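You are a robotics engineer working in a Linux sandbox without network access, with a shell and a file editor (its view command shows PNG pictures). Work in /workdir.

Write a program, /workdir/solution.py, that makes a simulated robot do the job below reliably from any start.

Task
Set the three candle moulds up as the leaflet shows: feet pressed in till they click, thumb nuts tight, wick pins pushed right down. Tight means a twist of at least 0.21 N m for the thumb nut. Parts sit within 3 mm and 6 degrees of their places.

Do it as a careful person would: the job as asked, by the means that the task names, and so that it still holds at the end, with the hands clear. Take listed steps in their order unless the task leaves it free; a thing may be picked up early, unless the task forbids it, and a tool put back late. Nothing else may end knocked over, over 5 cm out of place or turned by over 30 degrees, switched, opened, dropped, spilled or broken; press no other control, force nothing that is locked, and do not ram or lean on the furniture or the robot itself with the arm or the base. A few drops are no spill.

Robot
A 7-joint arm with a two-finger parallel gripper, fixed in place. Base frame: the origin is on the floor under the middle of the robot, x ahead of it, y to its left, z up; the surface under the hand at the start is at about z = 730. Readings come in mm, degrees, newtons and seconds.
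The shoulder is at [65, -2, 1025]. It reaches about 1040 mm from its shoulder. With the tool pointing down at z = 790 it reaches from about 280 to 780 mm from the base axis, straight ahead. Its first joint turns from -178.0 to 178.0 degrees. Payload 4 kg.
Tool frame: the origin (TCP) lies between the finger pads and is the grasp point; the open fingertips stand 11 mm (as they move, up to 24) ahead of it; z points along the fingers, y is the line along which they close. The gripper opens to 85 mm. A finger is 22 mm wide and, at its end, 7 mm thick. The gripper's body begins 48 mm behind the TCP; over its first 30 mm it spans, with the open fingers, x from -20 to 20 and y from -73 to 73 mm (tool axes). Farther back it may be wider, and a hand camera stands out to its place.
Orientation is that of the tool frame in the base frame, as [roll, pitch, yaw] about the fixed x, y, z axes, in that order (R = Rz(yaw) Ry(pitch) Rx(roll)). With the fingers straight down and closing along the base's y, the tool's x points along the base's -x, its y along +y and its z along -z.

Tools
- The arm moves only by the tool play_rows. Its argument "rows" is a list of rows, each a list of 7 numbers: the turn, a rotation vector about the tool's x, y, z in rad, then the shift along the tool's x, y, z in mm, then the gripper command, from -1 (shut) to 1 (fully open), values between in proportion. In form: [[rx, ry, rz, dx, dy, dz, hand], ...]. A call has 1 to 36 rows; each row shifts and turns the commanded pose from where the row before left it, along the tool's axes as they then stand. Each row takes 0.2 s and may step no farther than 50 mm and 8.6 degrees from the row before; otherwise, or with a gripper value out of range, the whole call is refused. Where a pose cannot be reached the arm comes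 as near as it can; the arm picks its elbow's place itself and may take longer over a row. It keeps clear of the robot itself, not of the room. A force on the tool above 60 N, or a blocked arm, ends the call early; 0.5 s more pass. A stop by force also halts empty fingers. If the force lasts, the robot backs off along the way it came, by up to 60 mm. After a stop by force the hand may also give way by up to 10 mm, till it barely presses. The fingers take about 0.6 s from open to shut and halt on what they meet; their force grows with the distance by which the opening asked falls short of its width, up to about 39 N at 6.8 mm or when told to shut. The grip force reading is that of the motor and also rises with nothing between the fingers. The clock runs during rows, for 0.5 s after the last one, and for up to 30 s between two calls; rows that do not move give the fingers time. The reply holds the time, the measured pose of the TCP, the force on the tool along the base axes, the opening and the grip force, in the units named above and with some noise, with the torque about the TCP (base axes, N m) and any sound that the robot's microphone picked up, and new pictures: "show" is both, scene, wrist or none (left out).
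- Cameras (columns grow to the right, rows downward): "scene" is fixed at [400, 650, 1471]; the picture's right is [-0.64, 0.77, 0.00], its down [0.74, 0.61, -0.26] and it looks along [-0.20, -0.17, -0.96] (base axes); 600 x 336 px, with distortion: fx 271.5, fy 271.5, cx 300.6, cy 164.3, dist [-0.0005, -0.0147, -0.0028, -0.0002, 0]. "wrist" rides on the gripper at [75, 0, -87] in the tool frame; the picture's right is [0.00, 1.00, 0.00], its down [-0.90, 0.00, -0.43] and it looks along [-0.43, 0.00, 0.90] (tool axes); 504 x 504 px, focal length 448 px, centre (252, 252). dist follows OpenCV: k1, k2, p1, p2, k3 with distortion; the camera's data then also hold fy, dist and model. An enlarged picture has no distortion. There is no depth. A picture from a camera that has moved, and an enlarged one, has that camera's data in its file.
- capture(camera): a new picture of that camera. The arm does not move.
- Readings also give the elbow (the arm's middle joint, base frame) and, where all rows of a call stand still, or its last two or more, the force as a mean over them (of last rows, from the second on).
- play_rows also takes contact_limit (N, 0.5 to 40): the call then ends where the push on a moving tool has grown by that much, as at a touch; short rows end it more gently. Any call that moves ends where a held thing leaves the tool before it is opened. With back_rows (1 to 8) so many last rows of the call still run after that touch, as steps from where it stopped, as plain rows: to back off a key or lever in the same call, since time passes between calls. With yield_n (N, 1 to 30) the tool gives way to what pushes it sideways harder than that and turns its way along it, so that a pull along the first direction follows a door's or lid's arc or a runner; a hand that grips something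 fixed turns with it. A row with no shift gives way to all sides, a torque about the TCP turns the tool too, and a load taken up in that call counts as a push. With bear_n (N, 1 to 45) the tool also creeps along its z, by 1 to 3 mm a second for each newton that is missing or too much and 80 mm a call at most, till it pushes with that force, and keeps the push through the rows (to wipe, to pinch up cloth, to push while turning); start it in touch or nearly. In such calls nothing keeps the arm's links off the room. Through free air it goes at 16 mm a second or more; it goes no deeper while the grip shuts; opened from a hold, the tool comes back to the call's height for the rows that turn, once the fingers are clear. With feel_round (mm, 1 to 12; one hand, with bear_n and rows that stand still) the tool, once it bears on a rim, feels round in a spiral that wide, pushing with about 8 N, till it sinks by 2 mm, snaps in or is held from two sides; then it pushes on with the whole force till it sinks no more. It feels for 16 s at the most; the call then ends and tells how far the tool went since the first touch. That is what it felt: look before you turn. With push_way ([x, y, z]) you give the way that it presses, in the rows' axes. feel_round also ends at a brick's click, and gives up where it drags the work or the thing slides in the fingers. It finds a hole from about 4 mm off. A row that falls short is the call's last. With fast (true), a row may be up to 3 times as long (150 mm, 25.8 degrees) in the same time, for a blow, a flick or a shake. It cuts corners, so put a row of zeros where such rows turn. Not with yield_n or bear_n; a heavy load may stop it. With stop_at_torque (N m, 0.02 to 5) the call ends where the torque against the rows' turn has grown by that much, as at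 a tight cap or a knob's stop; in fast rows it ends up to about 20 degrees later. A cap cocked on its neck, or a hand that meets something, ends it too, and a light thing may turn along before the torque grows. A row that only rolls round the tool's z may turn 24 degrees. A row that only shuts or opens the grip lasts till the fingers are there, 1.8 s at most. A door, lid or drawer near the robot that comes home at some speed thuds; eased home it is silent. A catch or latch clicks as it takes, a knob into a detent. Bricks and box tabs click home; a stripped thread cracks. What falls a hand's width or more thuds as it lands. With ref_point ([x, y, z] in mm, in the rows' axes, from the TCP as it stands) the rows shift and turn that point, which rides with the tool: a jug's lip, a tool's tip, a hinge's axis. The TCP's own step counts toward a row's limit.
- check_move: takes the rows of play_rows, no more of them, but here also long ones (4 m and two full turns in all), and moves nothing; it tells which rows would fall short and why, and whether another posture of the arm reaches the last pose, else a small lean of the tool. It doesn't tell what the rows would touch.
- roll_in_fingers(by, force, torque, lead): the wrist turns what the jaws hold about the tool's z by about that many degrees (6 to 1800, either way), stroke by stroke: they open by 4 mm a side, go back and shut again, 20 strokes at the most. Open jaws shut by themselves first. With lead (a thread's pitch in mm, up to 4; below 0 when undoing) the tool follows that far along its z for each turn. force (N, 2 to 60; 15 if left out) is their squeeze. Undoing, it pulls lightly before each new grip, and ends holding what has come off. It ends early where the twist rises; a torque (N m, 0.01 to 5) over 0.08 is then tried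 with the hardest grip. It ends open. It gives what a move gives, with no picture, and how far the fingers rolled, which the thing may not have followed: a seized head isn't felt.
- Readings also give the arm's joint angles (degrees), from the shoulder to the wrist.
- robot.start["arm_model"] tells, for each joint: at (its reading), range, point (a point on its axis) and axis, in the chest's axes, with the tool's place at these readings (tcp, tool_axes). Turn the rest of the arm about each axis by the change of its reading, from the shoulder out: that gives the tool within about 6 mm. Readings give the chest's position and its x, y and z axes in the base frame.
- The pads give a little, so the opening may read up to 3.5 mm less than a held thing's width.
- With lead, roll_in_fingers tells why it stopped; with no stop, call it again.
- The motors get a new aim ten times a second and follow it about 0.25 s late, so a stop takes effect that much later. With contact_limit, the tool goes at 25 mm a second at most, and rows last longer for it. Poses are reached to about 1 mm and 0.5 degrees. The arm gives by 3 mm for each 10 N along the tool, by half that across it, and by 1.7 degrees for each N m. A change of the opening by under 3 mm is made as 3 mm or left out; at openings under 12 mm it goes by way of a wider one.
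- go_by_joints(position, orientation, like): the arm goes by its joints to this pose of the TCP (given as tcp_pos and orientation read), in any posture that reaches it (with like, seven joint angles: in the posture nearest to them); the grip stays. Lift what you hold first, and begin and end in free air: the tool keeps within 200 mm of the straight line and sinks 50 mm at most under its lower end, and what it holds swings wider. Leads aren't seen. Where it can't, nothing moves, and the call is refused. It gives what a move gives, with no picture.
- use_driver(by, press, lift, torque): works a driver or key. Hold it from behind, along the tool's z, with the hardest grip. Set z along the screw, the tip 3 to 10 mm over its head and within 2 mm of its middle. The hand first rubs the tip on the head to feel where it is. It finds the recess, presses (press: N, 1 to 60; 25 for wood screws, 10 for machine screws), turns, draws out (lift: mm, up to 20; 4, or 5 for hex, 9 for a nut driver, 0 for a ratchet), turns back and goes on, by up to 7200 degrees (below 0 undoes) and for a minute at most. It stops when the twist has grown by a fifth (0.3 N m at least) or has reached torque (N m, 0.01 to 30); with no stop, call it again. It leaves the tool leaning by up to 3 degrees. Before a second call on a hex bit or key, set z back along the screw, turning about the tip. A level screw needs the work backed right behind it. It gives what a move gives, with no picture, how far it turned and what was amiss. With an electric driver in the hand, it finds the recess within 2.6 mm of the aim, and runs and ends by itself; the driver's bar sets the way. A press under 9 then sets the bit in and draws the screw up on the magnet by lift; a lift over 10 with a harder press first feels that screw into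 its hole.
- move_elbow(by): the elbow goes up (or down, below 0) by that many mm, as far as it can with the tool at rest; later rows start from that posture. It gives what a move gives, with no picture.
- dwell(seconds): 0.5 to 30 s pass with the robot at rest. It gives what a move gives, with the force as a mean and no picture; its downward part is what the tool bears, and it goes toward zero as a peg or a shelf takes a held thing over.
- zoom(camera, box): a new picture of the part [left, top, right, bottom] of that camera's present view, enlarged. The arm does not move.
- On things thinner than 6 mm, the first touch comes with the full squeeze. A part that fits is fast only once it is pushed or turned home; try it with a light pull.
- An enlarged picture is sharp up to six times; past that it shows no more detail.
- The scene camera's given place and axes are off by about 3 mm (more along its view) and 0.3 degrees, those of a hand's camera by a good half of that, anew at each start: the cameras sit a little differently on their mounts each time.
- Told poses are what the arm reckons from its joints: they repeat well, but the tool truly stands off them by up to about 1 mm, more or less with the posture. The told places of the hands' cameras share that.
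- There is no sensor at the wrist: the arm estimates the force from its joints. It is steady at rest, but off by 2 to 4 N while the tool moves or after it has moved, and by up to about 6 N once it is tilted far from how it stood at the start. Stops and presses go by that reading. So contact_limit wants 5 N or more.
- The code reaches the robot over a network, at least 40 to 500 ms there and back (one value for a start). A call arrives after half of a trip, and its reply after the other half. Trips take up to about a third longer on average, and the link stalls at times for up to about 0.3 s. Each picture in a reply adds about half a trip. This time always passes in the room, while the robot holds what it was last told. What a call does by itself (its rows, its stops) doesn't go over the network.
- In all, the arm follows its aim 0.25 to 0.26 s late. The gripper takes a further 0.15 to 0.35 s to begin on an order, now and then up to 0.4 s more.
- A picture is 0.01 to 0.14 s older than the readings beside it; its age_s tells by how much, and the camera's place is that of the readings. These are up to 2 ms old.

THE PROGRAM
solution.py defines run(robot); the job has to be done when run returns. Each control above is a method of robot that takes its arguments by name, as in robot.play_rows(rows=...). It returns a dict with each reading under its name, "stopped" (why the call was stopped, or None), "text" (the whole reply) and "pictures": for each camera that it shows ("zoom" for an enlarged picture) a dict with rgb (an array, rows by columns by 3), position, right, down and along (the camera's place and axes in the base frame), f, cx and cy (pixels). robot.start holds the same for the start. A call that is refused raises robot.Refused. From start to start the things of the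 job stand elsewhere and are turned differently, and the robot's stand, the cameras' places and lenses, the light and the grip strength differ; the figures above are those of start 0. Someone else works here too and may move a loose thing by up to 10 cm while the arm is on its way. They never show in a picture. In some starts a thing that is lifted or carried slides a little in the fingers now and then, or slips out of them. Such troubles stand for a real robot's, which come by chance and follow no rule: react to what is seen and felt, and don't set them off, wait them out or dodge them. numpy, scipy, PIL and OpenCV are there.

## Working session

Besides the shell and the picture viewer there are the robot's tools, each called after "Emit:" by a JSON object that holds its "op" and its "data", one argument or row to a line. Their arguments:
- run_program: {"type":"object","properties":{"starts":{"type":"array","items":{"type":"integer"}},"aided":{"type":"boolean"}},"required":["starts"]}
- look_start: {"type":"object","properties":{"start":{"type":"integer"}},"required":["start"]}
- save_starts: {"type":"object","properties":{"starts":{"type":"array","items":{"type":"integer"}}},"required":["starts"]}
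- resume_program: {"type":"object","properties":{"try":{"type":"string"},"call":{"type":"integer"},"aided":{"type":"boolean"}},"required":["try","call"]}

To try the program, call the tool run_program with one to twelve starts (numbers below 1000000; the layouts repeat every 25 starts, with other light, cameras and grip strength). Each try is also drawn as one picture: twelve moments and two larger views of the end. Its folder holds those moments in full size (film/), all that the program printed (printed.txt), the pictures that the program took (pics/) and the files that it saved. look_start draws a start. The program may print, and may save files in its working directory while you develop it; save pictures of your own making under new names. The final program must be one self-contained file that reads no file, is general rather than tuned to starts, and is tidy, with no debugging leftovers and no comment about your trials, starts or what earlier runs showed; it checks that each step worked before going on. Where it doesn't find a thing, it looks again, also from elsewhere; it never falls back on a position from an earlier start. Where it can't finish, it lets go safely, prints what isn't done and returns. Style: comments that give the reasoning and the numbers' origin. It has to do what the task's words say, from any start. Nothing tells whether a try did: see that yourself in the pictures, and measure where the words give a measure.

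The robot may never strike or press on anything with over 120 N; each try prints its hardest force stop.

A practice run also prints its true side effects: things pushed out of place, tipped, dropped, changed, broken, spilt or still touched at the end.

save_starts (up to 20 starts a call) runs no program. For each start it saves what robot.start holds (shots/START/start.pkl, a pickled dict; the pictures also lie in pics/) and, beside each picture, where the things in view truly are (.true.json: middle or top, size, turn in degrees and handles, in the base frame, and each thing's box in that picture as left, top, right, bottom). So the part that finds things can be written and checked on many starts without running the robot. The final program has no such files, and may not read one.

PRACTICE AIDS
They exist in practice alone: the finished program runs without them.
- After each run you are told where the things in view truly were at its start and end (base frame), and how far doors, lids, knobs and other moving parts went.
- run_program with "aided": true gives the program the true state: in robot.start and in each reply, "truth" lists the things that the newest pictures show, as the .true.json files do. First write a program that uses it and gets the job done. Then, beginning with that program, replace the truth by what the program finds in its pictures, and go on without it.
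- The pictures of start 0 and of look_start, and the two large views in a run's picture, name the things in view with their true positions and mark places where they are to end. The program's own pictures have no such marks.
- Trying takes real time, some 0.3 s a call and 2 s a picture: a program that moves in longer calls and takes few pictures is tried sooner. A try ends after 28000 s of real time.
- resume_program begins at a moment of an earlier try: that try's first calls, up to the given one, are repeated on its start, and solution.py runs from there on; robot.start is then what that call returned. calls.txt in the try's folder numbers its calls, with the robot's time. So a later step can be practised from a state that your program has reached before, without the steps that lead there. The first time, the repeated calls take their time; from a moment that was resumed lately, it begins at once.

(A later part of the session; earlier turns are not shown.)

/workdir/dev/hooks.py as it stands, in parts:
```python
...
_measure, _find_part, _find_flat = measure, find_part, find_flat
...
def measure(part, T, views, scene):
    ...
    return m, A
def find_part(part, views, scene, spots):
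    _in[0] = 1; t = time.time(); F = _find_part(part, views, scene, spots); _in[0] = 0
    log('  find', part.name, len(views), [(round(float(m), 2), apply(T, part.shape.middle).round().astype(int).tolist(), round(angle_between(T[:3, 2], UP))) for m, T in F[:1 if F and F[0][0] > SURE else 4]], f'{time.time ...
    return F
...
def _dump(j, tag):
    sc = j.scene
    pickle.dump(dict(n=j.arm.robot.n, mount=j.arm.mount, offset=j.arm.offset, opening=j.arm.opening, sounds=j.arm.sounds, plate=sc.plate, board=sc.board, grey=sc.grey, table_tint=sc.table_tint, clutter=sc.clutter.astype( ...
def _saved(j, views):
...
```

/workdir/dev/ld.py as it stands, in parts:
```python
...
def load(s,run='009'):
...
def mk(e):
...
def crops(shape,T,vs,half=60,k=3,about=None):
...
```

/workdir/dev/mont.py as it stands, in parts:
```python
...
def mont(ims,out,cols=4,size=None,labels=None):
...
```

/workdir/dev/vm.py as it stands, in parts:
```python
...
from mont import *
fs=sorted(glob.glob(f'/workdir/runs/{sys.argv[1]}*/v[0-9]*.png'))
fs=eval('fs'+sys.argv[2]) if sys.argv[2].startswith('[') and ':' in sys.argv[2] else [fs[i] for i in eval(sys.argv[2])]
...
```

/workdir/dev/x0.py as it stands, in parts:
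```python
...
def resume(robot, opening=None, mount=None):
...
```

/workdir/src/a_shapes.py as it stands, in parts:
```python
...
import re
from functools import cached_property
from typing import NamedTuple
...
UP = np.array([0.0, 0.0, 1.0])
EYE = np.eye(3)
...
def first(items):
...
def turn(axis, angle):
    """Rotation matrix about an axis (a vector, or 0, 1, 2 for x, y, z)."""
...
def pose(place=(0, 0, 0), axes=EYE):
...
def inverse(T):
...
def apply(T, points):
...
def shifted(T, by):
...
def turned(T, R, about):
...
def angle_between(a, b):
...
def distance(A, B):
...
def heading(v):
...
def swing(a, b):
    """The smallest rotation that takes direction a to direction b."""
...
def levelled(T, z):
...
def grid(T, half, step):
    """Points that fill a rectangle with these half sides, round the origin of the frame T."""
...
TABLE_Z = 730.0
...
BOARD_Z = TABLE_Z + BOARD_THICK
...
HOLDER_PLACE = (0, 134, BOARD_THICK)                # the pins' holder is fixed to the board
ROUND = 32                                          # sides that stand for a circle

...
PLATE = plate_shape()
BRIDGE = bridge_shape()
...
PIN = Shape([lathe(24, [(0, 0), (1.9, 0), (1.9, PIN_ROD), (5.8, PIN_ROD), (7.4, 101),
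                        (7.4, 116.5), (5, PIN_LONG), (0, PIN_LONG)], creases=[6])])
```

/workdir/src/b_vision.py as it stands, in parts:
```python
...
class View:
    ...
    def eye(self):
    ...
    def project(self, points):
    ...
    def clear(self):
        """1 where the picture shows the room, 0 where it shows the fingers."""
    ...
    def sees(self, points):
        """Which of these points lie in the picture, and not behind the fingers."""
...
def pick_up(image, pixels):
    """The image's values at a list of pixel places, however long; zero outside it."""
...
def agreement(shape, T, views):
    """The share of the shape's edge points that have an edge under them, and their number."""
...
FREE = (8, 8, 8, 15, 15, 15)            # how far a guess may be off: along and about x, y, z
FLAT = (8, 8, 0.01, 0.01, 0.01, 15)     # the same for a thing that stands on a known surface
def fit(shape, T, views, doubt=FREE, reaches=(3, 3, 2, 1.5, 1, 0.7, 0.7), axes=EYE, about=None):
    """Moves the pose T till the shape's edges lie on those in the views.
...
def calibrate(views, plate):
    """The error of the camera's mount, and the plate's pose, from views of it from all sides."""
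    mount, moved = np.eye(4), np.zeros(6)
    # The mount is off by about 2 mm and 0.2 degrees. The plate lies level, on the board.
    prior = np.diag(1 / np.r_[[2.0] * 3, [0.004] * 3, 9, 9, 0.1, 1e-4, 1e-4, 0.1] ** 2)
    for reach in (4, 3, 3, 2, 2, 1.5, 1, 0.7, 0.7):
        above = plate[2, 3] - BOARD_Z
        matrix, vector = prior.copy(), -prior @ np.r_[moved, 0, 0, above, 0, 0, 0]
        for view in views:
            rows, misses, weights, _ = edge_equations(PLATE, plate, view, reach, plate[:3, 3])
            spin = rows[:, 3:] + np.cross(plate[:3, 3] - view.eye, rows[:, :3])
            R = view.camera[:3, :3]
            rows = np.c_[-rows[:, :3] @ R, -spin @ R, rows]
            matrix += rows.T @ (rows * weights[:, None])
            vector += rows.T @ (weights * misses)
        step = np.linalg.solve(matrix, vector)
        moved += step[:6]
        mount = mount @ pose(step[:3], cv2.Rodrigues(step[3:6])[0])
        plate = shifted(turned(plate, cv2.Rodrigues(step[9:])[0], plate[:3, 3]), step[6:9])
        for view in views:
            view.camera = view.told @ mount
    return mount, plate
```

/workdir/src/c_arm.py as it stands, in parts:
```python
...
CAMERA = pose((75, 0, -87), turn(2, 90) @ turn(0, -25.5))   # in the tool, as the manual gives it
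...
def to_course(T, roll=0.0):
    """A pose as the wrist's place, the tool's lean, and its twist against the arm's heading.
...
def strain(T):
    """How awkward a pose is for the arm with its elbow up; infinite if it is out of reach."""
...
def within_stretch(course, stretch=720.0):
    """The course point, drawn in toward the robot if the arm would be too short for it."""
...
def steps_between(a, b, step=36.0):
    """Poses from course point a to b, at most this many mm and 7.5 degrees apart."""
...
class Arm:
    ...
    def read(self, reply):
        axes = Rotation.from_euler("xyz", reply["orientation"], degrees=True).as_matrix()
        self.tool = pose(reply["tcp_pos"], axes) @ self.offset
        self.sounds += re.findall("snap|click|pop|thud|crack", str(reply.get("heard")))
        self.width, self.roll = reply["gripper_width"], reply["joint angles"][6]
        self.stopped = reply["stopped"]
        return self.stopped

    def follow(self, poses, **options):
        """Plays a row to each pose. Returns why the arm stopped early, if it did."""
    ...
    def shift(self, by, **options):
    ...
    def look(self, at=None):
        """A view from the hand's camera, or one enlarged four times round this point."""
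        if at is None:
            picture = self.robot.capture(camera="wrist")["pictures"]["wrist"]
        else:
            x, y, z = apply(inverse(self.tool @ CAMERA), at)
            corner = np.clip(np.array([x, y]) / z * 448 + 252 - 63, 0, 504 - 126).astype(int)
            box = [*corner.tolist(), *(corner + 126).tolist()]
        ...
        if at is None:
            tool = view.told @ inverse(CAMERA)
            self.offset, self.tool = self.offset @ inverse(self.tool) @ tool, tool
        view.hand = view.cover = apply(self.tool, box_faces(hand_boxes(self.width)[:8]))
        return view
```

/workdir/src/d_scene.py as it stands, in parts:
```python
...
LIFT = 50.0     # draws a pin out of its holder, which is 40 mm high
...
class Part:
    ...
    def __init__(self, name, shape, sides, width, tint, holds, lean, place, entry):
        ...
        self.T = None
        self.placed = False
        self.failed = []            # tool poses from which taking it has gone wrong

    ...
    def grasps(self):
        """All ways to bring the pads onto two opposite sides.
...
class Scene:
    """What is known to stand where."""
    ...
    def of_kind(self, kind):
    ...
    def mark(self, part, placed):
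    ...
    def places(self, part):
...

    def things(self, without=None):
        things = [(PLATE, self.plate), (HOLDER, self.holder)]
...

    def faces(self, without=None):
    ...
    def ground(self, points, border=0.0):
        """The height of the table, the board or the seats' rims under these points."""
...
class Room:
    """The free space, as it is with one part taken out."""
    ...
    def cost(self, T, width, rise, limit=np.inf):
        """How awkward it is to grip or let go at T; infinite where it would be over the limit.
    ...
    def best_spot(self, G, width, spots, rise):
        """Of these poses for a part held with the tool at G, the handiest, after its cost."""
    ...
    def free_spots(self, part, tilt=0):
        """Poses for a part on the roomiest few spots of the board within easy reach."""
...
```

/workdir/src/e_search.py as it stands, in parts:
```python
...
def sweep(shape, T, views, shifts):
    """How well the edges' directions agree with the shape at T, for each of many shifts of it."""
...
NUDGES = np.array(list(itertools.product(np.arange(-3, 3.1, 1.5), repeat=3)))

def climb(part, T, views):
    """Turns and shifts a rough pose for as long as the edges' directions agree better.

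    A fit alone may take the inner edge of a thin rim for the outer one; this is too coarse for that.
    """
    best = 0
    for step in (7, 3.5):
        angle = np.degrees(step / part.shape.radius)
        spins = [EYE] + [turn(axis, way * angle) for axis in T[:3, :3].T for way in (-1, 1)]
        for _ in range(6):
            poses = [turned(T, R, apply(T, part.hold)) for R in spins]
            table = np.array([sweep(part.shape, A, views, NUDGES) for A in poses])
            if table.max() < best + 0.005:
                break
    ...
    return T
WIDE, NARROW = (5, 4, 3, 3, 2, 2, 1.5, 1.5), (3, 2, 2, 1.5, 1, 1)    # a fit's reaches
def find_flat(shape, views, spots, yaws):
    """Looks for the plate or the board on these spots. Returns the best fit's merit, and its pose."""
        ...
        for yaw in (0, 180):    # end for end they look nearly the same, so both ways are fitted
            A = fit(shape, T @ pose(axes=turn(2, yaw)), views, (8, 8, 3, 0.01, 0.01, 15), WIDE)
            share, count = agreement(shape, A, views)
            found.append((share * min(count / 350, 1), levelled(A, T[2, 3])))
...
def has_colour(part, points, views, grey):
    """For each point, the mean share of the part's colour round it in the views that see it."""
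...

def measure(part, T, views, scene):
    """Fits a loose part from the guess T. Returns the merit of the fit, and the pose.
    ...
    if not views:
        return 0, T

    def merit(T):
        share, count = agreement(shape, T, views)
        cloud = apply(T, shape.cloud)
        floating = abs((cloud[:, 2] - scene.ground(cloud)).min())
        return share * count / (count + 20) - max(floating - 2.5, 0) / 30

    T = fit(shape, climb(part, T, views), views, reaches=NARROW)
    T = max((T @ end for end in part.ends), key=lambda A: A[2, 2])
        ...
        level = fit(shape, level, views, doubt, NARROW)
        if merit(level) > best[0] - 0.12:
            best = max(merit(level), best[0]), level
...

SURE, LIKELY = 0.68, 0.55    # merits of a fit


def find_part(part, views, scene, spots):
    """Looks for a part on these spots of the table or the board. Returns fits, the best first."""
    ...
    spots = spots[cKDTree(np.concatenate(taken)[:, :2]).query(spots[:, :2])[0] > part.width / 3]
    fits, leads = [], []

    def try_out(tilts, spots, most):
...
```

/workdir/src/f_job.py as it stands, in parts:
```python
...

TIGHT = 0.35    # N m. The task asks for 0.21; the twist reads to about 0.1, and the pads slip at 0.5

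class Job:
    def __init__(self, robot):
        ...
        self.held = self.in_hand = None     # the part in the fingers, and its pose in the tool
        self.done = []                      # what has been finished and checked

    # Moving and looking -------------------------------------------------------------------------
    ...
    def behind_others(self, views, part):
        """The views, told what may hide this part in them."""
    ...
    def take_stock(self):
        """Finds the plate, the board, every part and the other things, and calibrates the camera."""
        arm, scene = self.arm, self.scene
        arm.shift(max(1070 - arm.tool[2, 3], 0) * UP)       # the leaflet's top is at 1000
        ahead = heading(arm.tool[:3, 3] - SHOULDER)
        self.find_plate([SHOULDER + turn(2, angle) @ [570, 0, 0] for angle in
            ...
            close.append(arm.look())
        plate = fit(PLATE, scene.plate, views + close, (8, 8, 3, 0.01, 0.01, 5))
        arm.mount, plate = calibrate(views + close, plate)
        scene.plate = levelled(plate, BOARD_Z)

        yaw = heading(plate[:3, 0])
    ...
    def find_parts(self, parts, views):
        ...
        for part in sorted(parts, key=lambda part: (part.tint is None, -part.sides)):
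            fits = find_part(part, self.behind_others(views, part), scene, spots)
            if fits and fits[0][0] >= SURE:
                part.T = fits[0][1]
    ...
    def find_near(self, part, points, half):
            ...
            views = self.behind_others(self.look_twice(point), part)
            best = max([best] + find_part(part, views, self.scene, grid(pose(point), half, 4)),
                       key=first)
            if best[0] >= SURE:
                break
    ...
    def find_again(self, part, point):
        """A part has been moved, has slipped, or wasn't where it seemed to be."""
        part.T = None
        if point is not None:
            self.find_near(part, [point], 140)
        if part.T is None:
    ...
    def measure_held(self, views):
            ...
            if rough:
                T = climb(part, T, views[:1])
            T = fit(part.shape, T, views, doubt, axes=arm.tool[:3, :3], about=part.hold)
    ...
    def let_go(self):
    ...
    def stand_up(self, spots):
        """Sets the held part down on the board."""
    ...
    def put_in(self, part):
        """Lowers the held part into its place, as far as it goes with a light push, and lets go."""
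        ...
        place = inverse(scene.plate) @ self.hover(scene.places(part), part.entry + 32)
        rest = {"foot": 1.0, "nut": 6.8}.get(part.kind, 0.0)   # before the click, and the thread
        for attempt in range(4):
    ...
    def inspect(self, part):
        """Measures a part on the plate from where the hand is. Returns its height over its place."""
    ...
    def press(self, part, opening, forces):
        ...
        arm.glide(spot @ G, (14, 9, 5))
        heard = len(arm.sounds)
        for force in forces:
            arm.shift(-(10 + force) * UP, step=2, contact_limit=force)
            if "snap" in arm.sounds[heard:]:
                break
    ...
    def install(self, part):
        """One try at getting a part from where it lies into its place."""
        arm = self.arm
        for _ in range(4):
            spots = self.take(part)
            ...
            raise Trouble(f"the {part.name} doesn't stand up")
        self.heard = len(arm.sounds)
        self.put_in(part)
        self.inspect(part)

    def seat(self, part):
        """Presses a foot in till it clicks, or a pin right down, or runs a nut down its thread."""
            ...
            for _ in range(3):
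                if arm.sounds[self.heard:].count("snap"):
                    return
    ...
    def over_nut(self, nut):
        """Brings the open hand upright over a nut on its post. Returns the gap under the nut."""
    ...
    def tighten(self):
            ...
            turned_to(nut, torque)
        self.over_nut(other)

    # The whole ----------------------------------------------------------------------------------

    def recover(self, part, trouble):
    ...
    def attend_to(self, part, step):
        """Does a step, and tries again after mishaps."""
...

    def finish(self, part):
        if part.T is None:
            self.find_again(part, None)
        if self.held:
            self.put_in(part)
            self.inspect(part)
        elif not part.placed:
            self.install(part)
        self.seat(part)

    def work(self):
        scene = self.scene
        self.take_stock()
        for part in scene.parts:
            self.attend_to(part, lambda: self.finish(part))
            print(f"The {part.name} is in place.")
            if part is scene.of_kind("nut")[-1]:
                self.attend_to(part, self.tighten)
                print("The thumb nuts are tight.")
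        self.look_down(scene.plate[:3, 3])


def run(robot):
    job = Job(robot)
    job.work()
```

```bash
cd /workdir; python - <<'E'
import re
p='src/c_arm.py'; s=open(p).read()
s=s.replace('''        self.tool = pose(reply["tcp_pos"], axes) @ self.offset
''','''        self.told = pose(reply["tcp_pos"], axes)
        self.tool = self.told @ self.offset
''')
s=s.replace('''            tool = view.told @ inverse(CAMERA)
            self.offset, self.tool = self.offset @ inverse(self.tool) @ tool, tool
''','''            self.tool = view.told @ inverse(CAMERA)
            self.offset = inverse(self.told) @ self.tool
''')
open(p,'w').write(s)
E
ls runs/024_start19/pics | head -40 | tr '\n' ' '; cat runs/024_start19/pics/003_wrist.json 2>/dev/null | head -30; ls runs/024_start10/*.pkl; head -12 runs/024_start19/calls.txt; cat dev/mont.py
```

```text
000_scene.json 000_scene.png 000_wrist.json 000_wrist.png 004_wrist.json 004_wrist.png 006_wrist.json 006_wrist.png 009_wrist.json 009_wrist.png 012_wrist.json 012_wrist.png 014_wrist.json 014_wrist.png 017_wrist.json 017_wrist.png 019_wrist.json 019_wrist.png 022_wrist.json 022_wrist.png 024_wrist.json 024_wrist.png 027_wrist.json 027_wrist.png 029_wrist.json 029_wrist.png 032_wrist.json 032_wrist.png 036_wrist.json 036_wrist.png 039_wrist.json 039_wrist.png 041_wrist.json 041_wrist.png 044_wrist.json 044_wrist.png 049_wrist.json 049_wrist.png 059_wrist.json 059_wrist.png runs/024_start10/state_0061_foot.pkl
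runs/024_start10/views_0021.pkl
1 1.1 s play_rows
2 6.9 s play_rows
3 7.3 s capture
4 11.4 s play_rows
5 11.7 s capture
6 15.1 s play_rows
7 15.3 s capture
8 20.3 s play_rows
9 20.6 s capture
10 24.5 s play_rows
11 24.8 s capture
12 27.8 s play_rows
import sys,pickle,numpy as np
from PIL import Image,ImageDraw
def mont(ims,out,cols=4,size=None,labels=None):
    ims=[Image.fromarray(i) if isinstance(i,np.ndarray) else i for i in ims]
    if size: ims=[i.resize((size,int(size*i.height/i.width)),Image.LANCZOS) for i in ims]
    w=max(i.width for i in ims);h=max(i.height for i in ims)
    W=Image.new('RGB',(w*min(cols,len(ims)),h*((len(ims)+cols-1)//cols)))
    d=ImageDraw.Draw(W)
    for k,i in enumerate(ims):
        W.paste(i,((k%cols)*w,(k//cols)*h))
        if labels: d.text(((k%cols)*w+3,(k//cols)*h+3),str(labels[k]),fill=(255,0,255))
    W.save(out)
if __name__=='__main__':
    L=pickle.load(open(sys.argv[1],'rb'))
    idx=eval(sys.argv[2]) if len(sys.argv)>2 else range(len(L))
    mont([L[i]['pic']['rgb'] for i in idx],'tmp/a.png',int(sys.argv[3]) if len(sys.argv)>3 else 4,int(sys.argv[4]) if len(sys.argv)>4 else None,[f"{i} {L[i]['tag']}" for i in idx])
```

```bash
cd /workdir; cat runs/024_start19/pics/004_wrist.json; cat >> dev/ld.py <<'E'
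import json
from PIL import Image
def pics(run,w=85):
    out=[]
    for f in sorted(glob.glob(f'/workdir/runs/{run}/pics/*_wrist.json'))[1:]:
        j=json.load(open(f)); j['rgb']=np.array(Image.open(f[:-5]+'.png').convert('RGB'))
        out.append(mk(dict(pic=j,w=w)))
    return out
def ps(T):
    return None if T is None else f"{T[:3,3].round(1)} y{heading(T[:3,0]):.1f} t{angle_between(T[:3,2],UP):.1f}"
E
cat > tmp/p1.py <<'E'
exec(open('dev/ld.py').read())
V=pics('024_start19')
print(len(V))
for yaw in (-90,90):
    for v in V: v.camera=v.told
    vs=V[4:16]
    P=fit(PLATE,pose([450.5,370.6,739],turn(2,yaw)),vs,(8,8,3,.01,.01,5)); m,P=calibrate(vs,P)
    print(yaw,m[:3,3],np.degrees(cv2.Rodrigues(m[:3,:3])[0].ravel()),ps(P),agreement(PLATE,P,vs),[round(agreement(PLATE,P,[v])[0],2) for v in vs])
for v in V: v.camera=v.told
ims=[]
for v in V[:4]:
  for yaw in (-90,90):
    A=fit(PLATE,pose([450.5,370.6,739],turn(2,yaw)),[v],(8,8,3,.01,.01,15),WIDE); print(yaw,ps(A),agreement(PLATE,A,[v]))
    if yaw<0: ims+=crops(PLATE,A,[v],170,2)
mont(ims,'tmp/a.png',2)
E
python tmp/p1.py
```

```text
{"position": [461.5, 337.3, 1189.0], "right": [0.645, -0.7642, 0.0018], "down": [-0.7641, -0.645, -0.0167], "along": [0.0138, 0.0093, -0.9999], "f": 448.4, "cx": 252.0, "cy": 252.0, "age_s": 0.064}47
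-90 [ 0.12  0.45 -3.63] [-0.01  0.01  0.06] [450.5 370.  738.9] y-90.0 t0.0 (np.float64(0.889128305582762), 5105) [np.float64(0.76), np.float64(0.87), np.float64(0.82), np.float64(0.24), np.float64(0.57), np.float64(0.85), np.float64(0.8), np.float64(0.85), np.float64(0.95), np.float64(0.98), np.float64(0.88), np.float64(0.99)]
90 [-0.01  0.8  -3.75] [0.05 0.04 0.07] [450.5 370.  738.9] y90.0 t0.0 (np.float64(0.5367863449087699), 5097) [np.float64(0.27), np.float64(0.46), np.float64(0.49), np.float64(0.37), np.float64(0.58), np.float64(0.5), np.float64(0.52), np.float64(0.21), np.float64(0.6), np.float64(0.64), np.float64(0.52), np.float64(0.66)]
-90 [450.6 370.7 734.7] y-89.9 t0.0 (np.float64(0.9801488833746899), 806)
90 [450.5 370.7 734.8] y90.1 t0.0 (np.float64(0.6712158808933002), 806)
-90 [450.5 370.4 734.5] y-89.9 t0.0 (np.float64(0.9658119658119658), 819)
90 [450.4 370.4 734.4] y90.1 t0.0 (np.float64(0.6654456654456654), 819)
-90 [451.2 370.9 734.7] y-89.9 t0.0 (np.float64(0.8629629629629629), 540)
90 [451.4 370.9 734.1] y89.8 t0.0 (np.float64(0.5825426944971537), 527)
-90 [450.7 370.6 734.5] y-89.9 t0.0 (np.float64(0.962378640776699), 824)
90 [450.5 370.6 734.5] y90.1 t0.0 (np.float64(0.6581508515815085), 822)
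```

```bash
cd /workdir; cat > tmp/p2.py <<'E'
exec(open('dev/ld.py').read())
V=pics('024_start10'); st=pickle.load(open('runs/024_start10/state_0061_foot.pkl','rb'))
vs=V[2:10]
for v in V: v.camera=v.told@st['mount']
sc=Scene(); sc.plate=st['plate']; sc.board=st['board']; sc.holder=sc.board@pose(HOLDER_PLACE); sc.grey=st['grey']
print(sc.grey, ps(sc.board))
pin=sc.parts[-1]; ims=[]
for x in (-60,0,60):
    T=sc.holder@pose([x,0,0]); 
    for v in vs: v.cover=np.r_[v.hand,sc.faces(pin)]
    h=apply(T,[pin.hold])
    print(x,h,has_colour(pin,h,vs,sc.grey),[ (int(v.sees(h)[0]),pick_up(v.tint-sc.grey,v.project(h))[0].round(2)) for v in vs if v.sees(h)[0]], measure(pin,T,vs,sc)[0])
    ims+=crops(PIN,T,vs,50,3,[0,0,90])
mont(ims,'tmp/a.png',5)
E
python tmp/p2.py
```

```text
[-0.05  0.  ] [521.4 370.5 730. ] y-90.1 t0.0
-60 [[655.5  430.36 850.  ]] [0.99] [(1, array([ 0.4 , -0.34], dtype=float32)), (1, array([ 0.26, -0.19], dtype=float32))] 0.726775956284153
0 [[655.44 370.36 850.  ]] [0.99] [(1, array([ 0.4 , -0.34], dtype=float32)), (1, array([ 0.24, -0.15], dtype=float32))] 0.7696629213483146
60 [[655.37 310.36 850.  ]] [0.99] [(1, array([ 0.2 , -0.13], dtype=float32)), (1, array([ 0.32, -0.23], dtype=float32))] 0.688622754491018
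```

View /workdir/tmp/a.png

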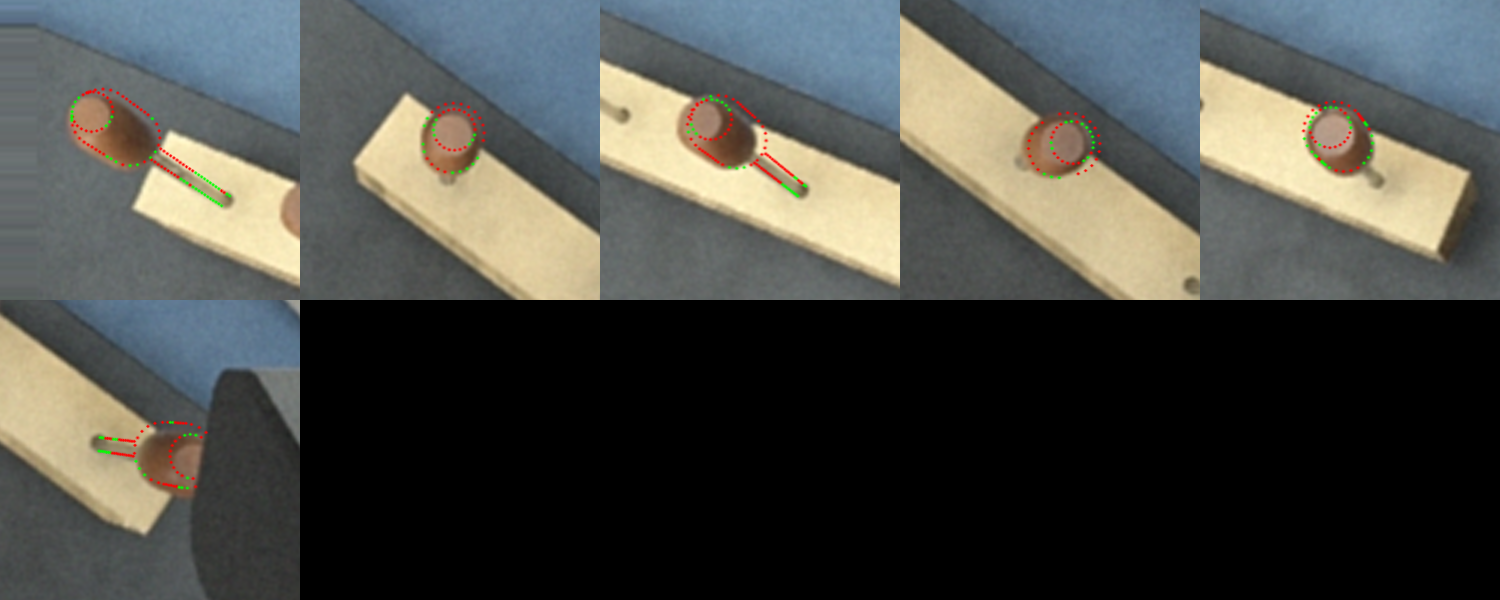

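```bash
cd /workdir; cat > tmp/p3.py <<'E'
exec(open('dev/ld.py').read())
V=pics('024_start10'); st=pickle.load(open('runs/024_start10/state_0061_foot.pkl','rb'))
vs=V[2:10]
for v in V: v.camera=v.told@st['mount']
sc=Scene(); sc.plate=st['plate']; sc.board=st['board']; sc.holder=sc.board@pose(HOLDER_PLACE); sc.grey=st['grey']
b=sc.parts[6]; T=st['parts'][6][0]; print(ps(T), T[:3,2], agreement(BRIDGE,T,vs))
L=turned(T,swing(T[:3,2],UP),apply(T,b.hold)); L[2,3]=739
print(ps(L),agreement(BRIDGE,L,vs))
L=fit(BRIDGE,L,vs,FLAT,NARROW);print(ps(L),agreement(BRIDGE,L,vs))
F=fit(BRIDGE,L,vs,FREE,NARROW);print(ps(F),agreement(BRIDGE,F,vs))
mont(crops(BRIDGE,L,vs,110,3),'tmp/a.png',3,500)
E
python tmp/p3.py; grep -i bridge runs/024_start10/printed.txt; grep -A12 '"wick bridge"' shots/10/pics/000_scene.true.json | tr -d ' \n' | cut -c1-300
```

```text
[449.2 370.6 740.4] y89.9 t3.9 [-0.07  0.    1.  ] (np.float64(0.8379934210526315), 1216)
[448.7 370.6 739. ] y89.9 t0.0 (np.float64(0.8634538152610441), 1245)
[448.8 370.7 739. ] y89.9 t0.0 (np.float64(0.8522088353413655), 1245)
[449.1 370.7 739. ] y89.9 t2.0 (np.float64(0.907556270096463), 1244)
{"time_s":0.0,"things":[{"name":"squaremouldtube","centre":[660.0,156.0,779.0],"size":[43.0,43.0,80.0],"yaw":160.0,"tilt":0,"foot_top_z":[739.0,819.0],"box":[407,190,430,224]},{"name":"wickpin","centre":[654.0,430.0,799.0],"size":[15.0,15.0,121.0],"yaw":-90.0,"tilt":1,"foot_top_z":[739.0,860.0],"box
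```

View /workdir/tmp/a.png

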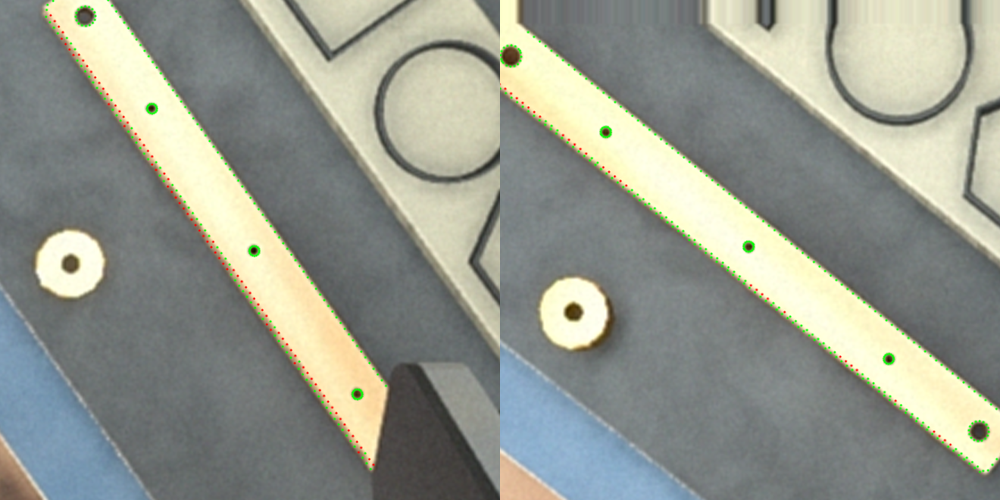

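```bash
cd /workdir; cat >> dev/ld.py <<'E'
def state(f):
    st=pickle.load(open(glob.glob(f)[0],'rb')); sc=Scene()
    for k in ('plate','board','grey','table_tint','clutter'): setattr(sc,k,st[k])
    sc.holder=sc.board@pose(HOLDER_PLACE)
    for p,(T,pl) in zip(sc.parts,st['parts']): p.T,p.placed=T,pl
    sc.mark(sc.parts[0],sc.parts[0].placed)
    return sc,st
E
cat > tmp/p4.py <<'E'
exec(open('dev/ld.py').read())
sc,st=state('runs/024_start10/state_0061*')
for p in sc.parts[:3]:
  room=Room(sc,p); print(p.name,ps(p.T))
  seen={}
  for g in p.grasps():
    if not g.direct: continue
    t=room.cost(p.T@g.T,g.width,LIFT)
    if g.style not in seen: seen[g.style]=[np.inf,room.best_spot(g.T,g.width,sc.places(p),p.entry+20)[0],np.inf]
    seen[g.style][0]=min(seen[g.style][0],t+g.cost); seen[g.style][2]=min(seen[g.style][2],strain(p.T@g.T))
  for k,v in seen.items(): print('  ',[float(x) for x in k],np.round(v,1))
E
python tmp/p4.py
```

```text
square foot [504.9 630.6 739. ] y56.6 t0.0
   [0.0, -15.0, 0.0, 0.0] [inf inf inf]
   [0.0, -15.0, 1.0, 0.0] [inf 2.8 inf]
   [0.0, -15.0, 2.0, 0.0] [inf inf inf]
   [0.0, -7.5, 0.0, 0.0] [inf 7.5 inf]
   [0.0, -7.5, 1.0, 0.0] [inf 7.3 inf]
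   [0.0, -7.5, 2.0, 0.0] [inf inf inf]
   [0.0, 0.0, 0.0, 0.0] [inf  5. inf]
   [0.0, 0.0, 1.0, 0.0] [inf 3.3 inf]
   [0.0, 0.0, 2.0, 0.0] [inf inf inf]
   [0.0, 7.5, 0.0, 0.0] [inf inf 6.6]
   [0.0, 7.5, 1.0, 0.0] [inf inf 6.6]
   [0.0, 7.5, 2.0, 0.0] [inf inf 6.6]
   [0.0, 15.0, 0.0, 0.0] [1.2 inf 0.4]
   [0.0, 15.0, 1.0, 0.0] [ 1.7 11.5  0.4]
   [0.0, 15.0, 2.0, 0.0] [2.2 inf 0.4]
round foot [617.9 577.6 739. ] y12.4 t0.0
   [0.0, -15.0, 0.0, 0.0] [inf inf inf]
   [0.0, -15.0, 1.0, 0.0] [inf 1.2 inf]
   [0.0, -15.0, 2.0, 0.0] [inf inf inf]
   [0.0, -7.5, 0.0, 0.0] [inf 0.9 inf]
   [0.0, -7.5, 1.0, 0.0] [inf 0.9 inf]
   [0.0, -7.5, 2.0, 0.0] [inf inf inf]
   [0.0, 0.0, 0.0, 0.0] [inf 0.8 inf]
   [0.0, 0.0, 1.0, 0.0] [inf 0.8 inf]
   [0.0, 0.0, 2.0, 0.0] [inf inf inf]
   [0.0, 7.5, 0.0, 0.0] [inf 0.9 inf]
   [0.0, 7.5, 1.0, 0.0] [inf 0.9 inf]
   [0.0, 7.5, 2.0, 0.0] [inf inf inf]
   [0.0, 15.0, 0.0, 0.0] [7.5 inf 4.6]
   [0.0, 15.0, 1.0, 0.0] [8.  1.2 4.6]
   [0.0, 15.0, 2.0, 0.0] [8.6 inf 4.6]
six-sided foot [376.8 569.8 739. ] y57.2 t0.0
   [0.0, -15.0, 0.0, 0.0] [1.6 inf 0.4]
   [0.0, -15.0, 1.0, 0.0] [2.1 1.7 0.4]
   [0.0, -15.0, 2.0, 0.0] [2.6 inf 0.4]
   [0.0, -7.5, 0.0, 0.0] [0.9 6.3 0.1]
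   [0.0, -7.5, 1.0, 0.0] [1.4 6.3 0.1]
   [0.0, -7.5, 2.0, 0.0] [1.9 inf 0.1]
   [0.0, 0.0, 0.0, 0.0] [0.8 6.8 0. ]
   [0.0, 0.0, 1.0, 0.0] [1.3 4.6 0. ]
   [0.0, 0.0, 2.0, 0.0] [1.8 inf 0. ]
   [0.0, 7.5, 0.0, 0.0] [ 0.9 10.   0.1]
   [0.0, 7.5, 1.0, 0.0] [1.4 7.  0.1]
   [0.0, 7.5, 2.0, 0.0] [1.9 inf 0.1]
   [0.0, 15.0, 0.0, 0.0] [1.2 inf 0.4]
   [0.0, 15.0, 1.0, 0.0] [1.7 2.9 0.4]
   [0.0, 15.0, 2.0, 0.0] [2.2 inf 0.4]
```

```bash
cd /workdir; python - <<'E'
p='src/e_search.py'; s=open(p).read()
s=s.replace('''def climb(part, T, views):
    """Turns and shifts a rough pose for as long as the edges' directions agree better.

    A fit alone may take the inner edge of a thin rim for the outer one; this is too coarse for that.
    """
    best = 0
    for step in (7, 3.5):
        angle = np.degrees(step / part.shape.radius)
        spins = [EYE] + [turn(axis, way * angle) for axis in T[:3, :3].T for way in (-1, 1)]
        for _ in range(6):
            poses = [turned(T, R, apply(T, part.hold)) for R in spins]
            table = np.array([sweep(part.shape, A, views, NUDGES) for A in poses])
''','''def climb(shape, T, views, about, axes=(0, 1, 2)):
    """Shifts a rough pose, and turns it about these of its axes, while the edges agree better.

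    A fit alone may take the inner edge of a thin rim for the outer one; this is too coarse for that.
    """
    best = 0
    for step in (7, 3.5):
        angle = np.degrees(step / shape.radius)
        spins = [EYE] + [turn(T[:3, axis], way * angle) for axis in axes for way in (-1, 1)]
        for _ in range(6):
            poses = [turned(T, R, apply(T, about)) for R in spins]
            table = np.array([sweep(shape, A, views, NUDGES) for A in poses])
''')
s=s.replace('''            A = fit(shape, T @ pose(axes=turn(2, yaw)), views, (8, 8, 3, 0.01, 0.01, 15), WIDE)
''','''            A = climb(shape, T @ pose(axes=turn(2, yaw)), views, (0, 0, 0), axes=[2])
            A = fit(shape, A, views, (8, 8, 3, 0.01, 0.01, 15), WIDE)
''')
s=s.replace("fit(shape, climb(part, T, views), views","fit(shape, climb(shape, T, views, part.hold), views")
s=s.replace("if merit(level) > best[0] - 0.12:","if merit(level) > min(best[0] - 0.12, SURE):")
s=s.replace('''SURE, LIKELY = 0.68, 0.55    # merits of a fit


''','')
s=s.replace('''def measure(part, T, views, scene):''','''SURE, LIKELY = 0.68, 0.55    # merits of a fit


def measure(part, T, views, scene):''')
open(p,'w').write(s)
p='src/f_job.py'; s=open(p).read()
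s=s.replace("T = climb(part, T, views[:1])","T = climb(part.shape, T, views[:1], part.hold)")
open(p,'w').write(s)
E
cat > tmp/p5.py <<'E'
exec(open('dev/ld.py').read())
def t(v,c):
    t0=time.time(); m,P=find_flat(PLATE,[v],grid(pose([*c,BOARD_Z]),230,6),range(0,180,4)); print('  ',round(m,2),ps(P),round(time.time()-t0,1))
for v in pics('024_start19')[:8]: t(v,(500,400))
for s in (0,1,2,4,5,9,14,16,17,18,20,22):
    L,T=load(s); tt=[x for x in T if x['name']=='mould base plate'][0]; print(s,tt['centre'],tt['yaw'])
    for e in [e for e in L if e['tag']=='survey'][1:3]: t(mk(e),np.array(tt['centre'][:2])+[33,-41])
E
python tmp/p5.py
```

```text
   0.98 [450.6 370.7 739. ] y-89.9 t0.0 2.3
   0.97 [450.5 370.4 739. ] y-89.9 t0.0 2.3
   0.87 [451.3 370.9 739. ] y-89.9 t0.0 1.6
   0.96 [450.7 370.6 739. ] y-89.9 t0.0 2.3
   0.33 [717.9 324.5 739. ] y-153.1 t0.0 1.2
   0.84 [450.5 370.3 739. ] y-89.9 t0.0 2.2
   0.82 [450.9 370.4 739. ] y-89.9 t0.0 2.3
   0.25 [401.  565.9 739. ] y50.7 t0.0 1.4
0 [450.0, 320.0, 809.0] -90.0
   0.86 [448.8 317.5 739. ] y-90.2 t0.0 1.8
   0.85 [449.9 317.6 739. ] y-90.3 t0.0 2.0
1 [500.0, 370.0, 809.0] -90.0
   0.86 [499.9 371.4 739. ] y-90.0 t0.0 1.8
   0.84 [500.1 371.4 739. ] y-90.0 t0.0 2.2
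2 [450.0, 370.0, 809.0] -90.0
   0.86 [449.7 368.9 739. ] y-90.0 t0.0 1.9
   0.84 [449.4 368.7 739. ] y-90.0 t0.0 2.0
4 [450.0, 420.0, 809.0] -90.0
   0.86 [448.1 417.9 739. ] y-90.1 t0.0 1.8
   0.84 [449.1 418.2 739. ] y-90.2 t0.0 1.9
5 [450.0, 320.0, 809.0] -90.0
   0.87 [448.7 317.6 739. ] y-90.2 t0.0 1.7
   0.86 [449.1 318.3 739. ] y-90.1 t0.0 2.1
9 [450.0, 370.0, 809.0] -90.0
   0.86 [449.1 369.2 739. ] y-89.7 t0.0 2.2
   0.85 [448.3 368.7 739. ] y-89.7 t0.0 2.5
14 [450.0, 370.0, 809.0] -90.0
   0.85 [449.5 368.  739. ] y-89.9 t0.0 2.1
   0.84 [448.7 368.2 739. ] y-89.9 t0.0 2.4
16 [550.0, 220.0, 809.0] -90.0
   0.84 [552.1 219.7 739. ] y-89.6 t0.0 2.1
   0.86 [551.  219.6 739. ] y-89.7 t0.0 2.3
17 [600.0, 70.0, 809.0] -90.0
   0.84 [598.8  71.6 739. ] y-90.1 t0.0 2.0
   0.85 [599.6  71.8 739. ] y-90.2 t0.0 2.2
18 [500.0, 420.0, 809.0] -90.0
   0.87 [499.6 418.6 739. ] y-90.2 t0.0 2.1
   0.85 [500.  419.1 739. ] y-90.2 t0.0 2.5
20 [330.0, 500.0, 809.0] 0.0
   0.84 [331.2 500.4 739. ] y0.1 t0.0 2.6
   0.87 [331.1 500.4 739. ] y0.0 t0.0 2.7
22 [600.0, 70.0, 809.0] -90.0
   0.84 [603.   68.4 739. ] y-90.0 t0.0 2.2
   0.85 [602.3  68.  739. ] y-90.0 t0.0 2.0
```

```bash
cd /workdir; python - <<'E'
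p='src/f_job.py'; s=open(p).read()
def rep(a,b,n=1):
    global s
    assert s.count(a)>=1,a
    s=s.replace(a,b)
rep('''        self.done = []                      # what has been finished and checked
''','''        self.tight = False
''')
rep('''        plate = fit(PLATE, scene.plate, views + close, (8, 8, 3, 0.01, 0.01, 5))
        arm.mount, plate = calibrate(views + close, plate)
        scene.plate = levelled(plate, BOARD_Z)
''','''        # End for end, only the plate's outer seats differ. All these views together settle that.
        fits = []
        for yaw in (0, 180):
            mount, plate = calibrate(views + close, scene.plate @ pose(axes=turn(2, yaw)))
            fits.append((agreement(PLATE, plate, views + close)[0], mount, plate))
        _, arm.mount, plate = max(fits, key=first)
        scene.plate = levelled(plate, BOARD_Z)
        for view in views:
            view.camera = view.told @ arm.mount
''')
rep('''            fits = find_part(part, self.behind_others(views, part), scene, spots)
''','''            fits = find_part(part, self.behind_others(views, part), scene, spots, scene.haunts(part))
''')
rep('''            best = max([best] + find_part(part, views, self.scene, grid(pose(point), half, 4)),
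                       key=first)
''','''            best = max([best] + find_part(part, views, self.scene, grid(pose(point), half, 4),
                                          self.scene.haunts(part)), key=first)
''')
rep('''        part.T = None
        if point is not None:
''','''        if point is not None:
''')
rep('''        self.heard = len(arm.sounds)
        self.put_in(part)
        self.inspect(part)
''','''        self.put_in(part)
        self.inspect(part)
''')
rep('''        """One try at getting a part from where it lies into its place."""
        arm = self.arm
''','''        """One try at getting a part from where it lies into its place."""
''')
rep('''        rest = {"foot": 1.0, "nut": 6.8}''','''        arm.sounds.clear()
        rest = {"foot": 1.0, "nut": 6.8}''')
rep('''        heard = len(arm.sounds)
        for force in forces:''','''        for force in forces:''')
rep('''if "snap" in arm.sounds[heard:]:''','''if "snap" in arm.sounds:''')
rep('''                if arm.sounds[self.heard:].count("snap"):''','''                if "snap" in arm.sounds:''')
a=s.index('    def finish(self, part):')
s=s[:a]+'''    def finish(self, part):
        if self.held:
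            self.put_in(part)
            self.inspect(part)
        elif not part.placed:
            if part.T is None:
                self.find_again(part, None)
            self.install(part)
        self.seat(part)
        part.done = True

    def work(self):
        scene = self.scene
        self.take_stock()
        for part in scene.parts:
            if part.kind == "pin" and not self.tight:
                self.attend_to(scene.of_kind("nut")[0], self.tighten)
            if not part.done:
                self.attend_to(part, partial(self.finish, part))

    def withdraw(self):
        """Sets down what the hand still holds, and raises it well above everything."""
        arm = self.arm
        if self.held:
            with suppress(Trouble):
                self.stand_up(Room(self.scene, self.held).free_spots(self.held))
        if self.held:
            arm.shift((TABLE_Z - arm.tool[2, 3]) * UP, step=5, contact_limit=5)
            self.let_go()
        arm.follow(steps_between(to_course(arm.tool, arm.roll), within_stretch(to_course(
            shifted(arm.tool, max(CLEAR_Z - arm.tool[2, 3], 0) * UP), arm.roll))))


def run(robot):
    job = Job(robot)
    try:
        job.work()
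    except (Trouble, robot.Refused) as trouble:
        print(f"Giving up: {trouble}.")
    with suppress(robot.Refused):
        job.withdraw()
    left = [f"fit the {part.name}" for part in job.scene.parts if not part.done]
    left += [] if job.tight else ["tighten the thumb nuts"]
    print(f"Not done: {', '.join(left)}." if left else "The moulds are set up.")
'''
rep('''        self.over_nut(other)

''','''        self.over_nut(other)
        self.tight = True

''')
rep('''        arm.shift(max(1070 - arm.tool[2, 3], 0) * UP)       # the leaflet's top is at 1000
''','''        arm.shift(max(CLEAR_Z - arm.tool[2, 3], 0) * UP)
''')
rep('''TIGHT = 0.35 ''','''CLEAR_Z = 1070.0    # above everything: the leaflet's top is at 1000
TIGHT = 0.35 ''')
open(p,'w').write(s)

p='src/a_shapes.py'; s=open(p).read()
rep('from functools import cached_property','from contextlib import suppress\nfrom functools import cached_property, partial')
rep('''ROUND = 32 ''','''HOLDER_HOLES = (-60, 0, 60)
ROUND = 32 ''')
open(p,'w').write(s)

p='src/b_vision.py'; s=open(p).read()
rep('''    mount, moved = np.eye(4), np.zeros(6)
''','''    mount, moved = np.eye(4), np.zeros(6)
    for view in views:
        view.camera = view.told
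    plate = fit(PLATE, plate, views, (8, 8, 3, 0.01, 0.01, 5))
''')
open(p,'w').write(s)

p='src/d_scene.py'; s=open(p).read()
rep('''        self.placed = False
''','''        self.placed = self.done = False
''')
rep('''    def things(self, without=None):''','''    def haunts(self, part):
        """Poses in which to look for a part first: the last one known, and the holder's holes."""
        poses = [] if part.T is None else [part.T]
        if part.kind == "pin":
            others = [pin.T for pin in self.of_kind("pin") if pin is not part and pin.T is not None]
            holes = [self.holder @ pose([x, 0, 0]) for x in HOLDER_HOLES]
            poses += [hole for hole in holes if all(distance(hole, T) > 20 for T in others)]
        return poses

    def things(self, without=None):''')
open(p,'w').write(s)

p='src/e_search.py'; s=open(p).read()
rep('''def find_part(part, views, scene, spots):
    """Looks for a part on these spots of the table or the board. Returns fits, the best first."""
''','''def find_part(part, views, scene, spots, guesses):
    """Looks for a part at these poses, then on these spots. Returns fits, the best first."""
    fits, leads = [measure(part, T, views, scene) for T in guesses], []
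    if any(merit >= SURE for merit, _ in fits):
        return sorted(fits, key=first, reverse=True)
''')
rep('''    fits, leads = [], []
''','')
rep('''        floating = abs((cloud[:, 2] - scene.ground(cloud)).min())
''','''        floating = min(abs((cloud[:, 2] - scene.ground(cloud)).min()),
                       mounted.query(cloud, distance_upper_bound=30)[0].min())
''')
rep('''        return 0, T

    def merit(T):''','''        return 0, T
    mounted = cKDTree(apply(scene.plate, scene.assembly.cloud))

    def merit(T):''')
open(p,'w').write(s)

p='dev/hooks.py'; s=open(p).read()
rep('def find_part(part, views, scene, spots):','def find_part(part, views, scene, spots, guesses):')
rep('_find_part(part, views, scene, spots)','_find_part(part, views, scene, spots, guesses)')
rep("parts=[(p.T, p.placed) for p in sc.parts], done=j.done)","parts=[(p.T, p.placed) for p in sc.parts], done=[p.done for p in sc.parts], tight=j.tight)")
open(p,'w').write(s)
E
sed -i 's/v\[0-9\]\*.png/v[0-9]*.jpg/' dev/vm.py
cat > dev/resume.py <<'E'
"""python dev/resume.py runs/NNN_startS/state_CCCC_kind.pkl [extra.py] -> dev build that resumes from that state"""
import sys,base64,zlib,subprocess,glob
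b=base64.b64encode(zlib.compress(open(glob.glob(sys.argv[1])[0],'rb').read())).decode()
open('/workdir/tmp/resume_snip.py','w').write(f'''
import base64, zlib
def _resume(j):
    st = pickle.loads(zlib.decompress(base64.b64decode("{b}"))); sc = j.scene; a = j.arm
    for k in ('plate','board','grey','table_tint','clutter'): setattr(sc, k, st[k])
    sc.holder = sc.board @ pose(HOLDER_PLACE)
    for p, (T, pl), d in zip(sc.parts, st['parts'], st['done']): p.T, p.placed, p.done = T, pl, d
    sc.mark(sc.parts[0], sc.parts[0].placed); j.tight = st['tight']
    a.mount, a.offset, a.opening = st['mount'], st['offset'], st['opening']; a.tool = a.told @ a.offset; a.stopped = None
    a.robot.n = st['n']
Job.take_stock = _resume
''')
subprocess.run(['/workdir/dev/build.sh','dev/hooks.py','tmp/resume_snip.py']+sys.argv[2:])
E
dev/build.sh dev/hooks.py
```

```text
(no output)
```

Emit:
{"op": "run_program", "data": {
  "starts": [19,10]
}}

```text
start 19: the program ran to its end; ended at 1573 s after 677 calls; force stops 0; side effects: none; picture: runs/025_start19/film.png
truly, at the start (base frame, mm): square mould tube middle [587.0, 103.0, 779.0], turned 106.0 degrees; wick pin middle [554.0, 430.0, 799.0], turned -90.0 degrees; round mould tube middle [276.0, 227.0, 779.0], turned 80.0 degrees; wick pin middle [554.0, 371.0, 799.0], turned -90.0 degrees; six-sided mould tube middle [346.0, 176.0, 779.0], turned 92.0 degrees; wick pin middle [554.0, 309.0, 799.0], turned -90.0 degrees; wick bridge middle [348.0, 370.0, 746.0], turned -90.0 degrees; square mould foot middle [448.0, 638.0, 753.0], turned 162.0 degrees; round mould foot middle [399.0, 565.0, 753.0], turned -170.0 degrees; six-sided mould foot middle [338.0, 651.0, 753.0], turned -2.0 degrees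; thumb nut middle [285.0, 574.0, 747.0], turned 52.0 degrees; thumb nut middle [306.0, 325.0, 747.0], turned 168.0 degrees; mould base plate middle [450.0, 370.0, 809.0], turned -90.0 degrees; candle mould board middle [420.0, 370.0, 754.0], turned -90.0 degrees; candle mould leaflet middle [706.0, 435.0, 863.0], turned -91.0 degrees
truly, at the end (base frame, mm): square mould tube middle [451.0, 444.0, 808.0], turned 180.0 degrees; wick pin middle [554.0, 429.0, 799.0], turned -90.0 degrees; round mould tube middle [451.0, 369.0, 808.0], turned 135.0 degrees; wick pin middle [451.0, 294.0, 822.0], turned 178.0 degrees; six-sided mould tube middle [450.0, 295.0, 808.0], turned 90.0 degrees; wick pin middle [554.0, 309.0, 799.0], turned -90.0 degrees; wick bridge middle [451.0, 369.0, 855.0], turned -90.0 degrees; square mould foot middle [451.0, 445.0, 765.0], turned 90.0 degrees; round mould foot middle [451.0, 370.0, 765.0], turned -147.0 degrees; six-sided mould foot middle [451.0, 295.0, 765.0], turned -90.0 degrees; thumb nut middle [450.0, 246.0, 870.0], turned -76.0 degrees; thumb nut middle [451.0, 494.0, 870.0], turned 28.0 degrees; mould base plate middle [451.0, 370.0, 809.0], turned -90.0 degrees; candle mould board middle [420.0, 370.0, 754.0], turned -90.0 degrees; candle mould leaflet middle [706.0, 435.0, 863.0], turned -91.0 degrees; candle tin lid middle [680.0, 110.0, 737.0], turned -90.0 degrees
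Trouble: the wick pin doesn't sit in its place
Trouble: the wick pin doesn't sit in its place
Trouble: the fingers didn't get the wick pin
Trouble: the wick pin doesn't sit in its place
Trouble: the fingers didn't get the wick pin
Trouble: the wick pin doesn't sit in its place
Giving up: the wick pin doesn't sit in its place.
Not done: fit the wick pin, fit the wick pin, fit the wick pin.

start 10: the program ran to its end; ended at 1168 s after 493 calls; force stops 0; side effects: none; picture: runs/025_start10/film.png
truly, at the start (base frame, mm): square mould tube middle [660.0, 156.0, 779.0], turned 160.0 degrees; wick pin middle [654.0, 430.0, 799.0], turned -90.0 degrees; round mould tube middle [403.0, 183.0, 779.0], turned -102.0 degrees; wick pin middle [654.0, 371.0, 799.0], turned -90.0 degrees; six-sided mould tube middle [538.0, 123.0, 779.0], turned 139.0 degrees; wick pin middle [654.0, 309.0, 799.0], turned -90.0 degrees; wick bridge middle [448.0, 370.0, 746.0], turned -90.0 degrees; square mould foot middle [504.0, 630.0, 753.0], turned -33.0 degrees; round mould foot middle [617.0, 577.0, 753.0], turned -139.0 degrees; six-sided mould foot middle [376.0, 569.0, 753.0], turned 57.0 degrees; thumb nut middle [381.0, 411.0, 747.0], turned 139.0 degrees; thumb nut middle [353.0, 238.0, 747.0], turned -84.0 degrees; mould base plate middle [550.0, 370.0, 809.0], turned -90.0 degrees; candle mould board middle [520.0, 370.0, 754.0], turned -90.0 degrees
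truly, at the end (base frame, mm): square mould tube middle [551.0, 445.0, 808.0], turned -180.0 degrees; wick pin middle [654.0, 429.0, 799.0], turned -90.0 degrees; round mould tube middle [550.0, 370.0, 808.0], turned -12.0 degrees; wick pin middle [551.0, 295.0, 822.0], turned 88.0 degrees; six-sided mould tube middle [550.0, 295.0, 808.0], turned -150.0 degrees; wick pin middle [654.0, 309.0, 799.0], turned -90.0 degrees; wick bridge middle [551.0, 370.0, 855.0], turned -90.0 degrees; square mould foot middle [550.0, 445.0, 765.0], turned 0.0 degrees; round mould foot middle [550.0, 370.0, 765.0], turned -90.0 degrees; six-sided mould foot middle [550.0, 295.0, 765.0], turned -31.0 degrees; thumb nut middle [550.0, 494.0, 870.0], turned 70.0 degrees; thumb nut middle [550.0, 246.0, 870.0], turned 117.0 degrees; mould base plate middle [550.0, 370.0, 809.0], turned -90.0 degrees; candle mould board middle [520.0, 370.0, 754.0], turned -90.0 degrees; candle mould leaflet middle [865.0, 422.0, 863.0], turned -102.0 degrees; candle tin lid middle [780.0, 110.0, 737.0], turned -90.0 degrees
Trouble: the thumb nut can't be made out
Trouble: the wick pin doesn't sit in its place
Trouble: the arm fell short
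Trouble: the arm fell short
Trouble: the arm fell short
Trouble: the arm fell short
Trouble: the arm fell short
Giving up: the arm fell short.
Not done: fit the wick pin, fit the wick pin, fit the wick pin.
```

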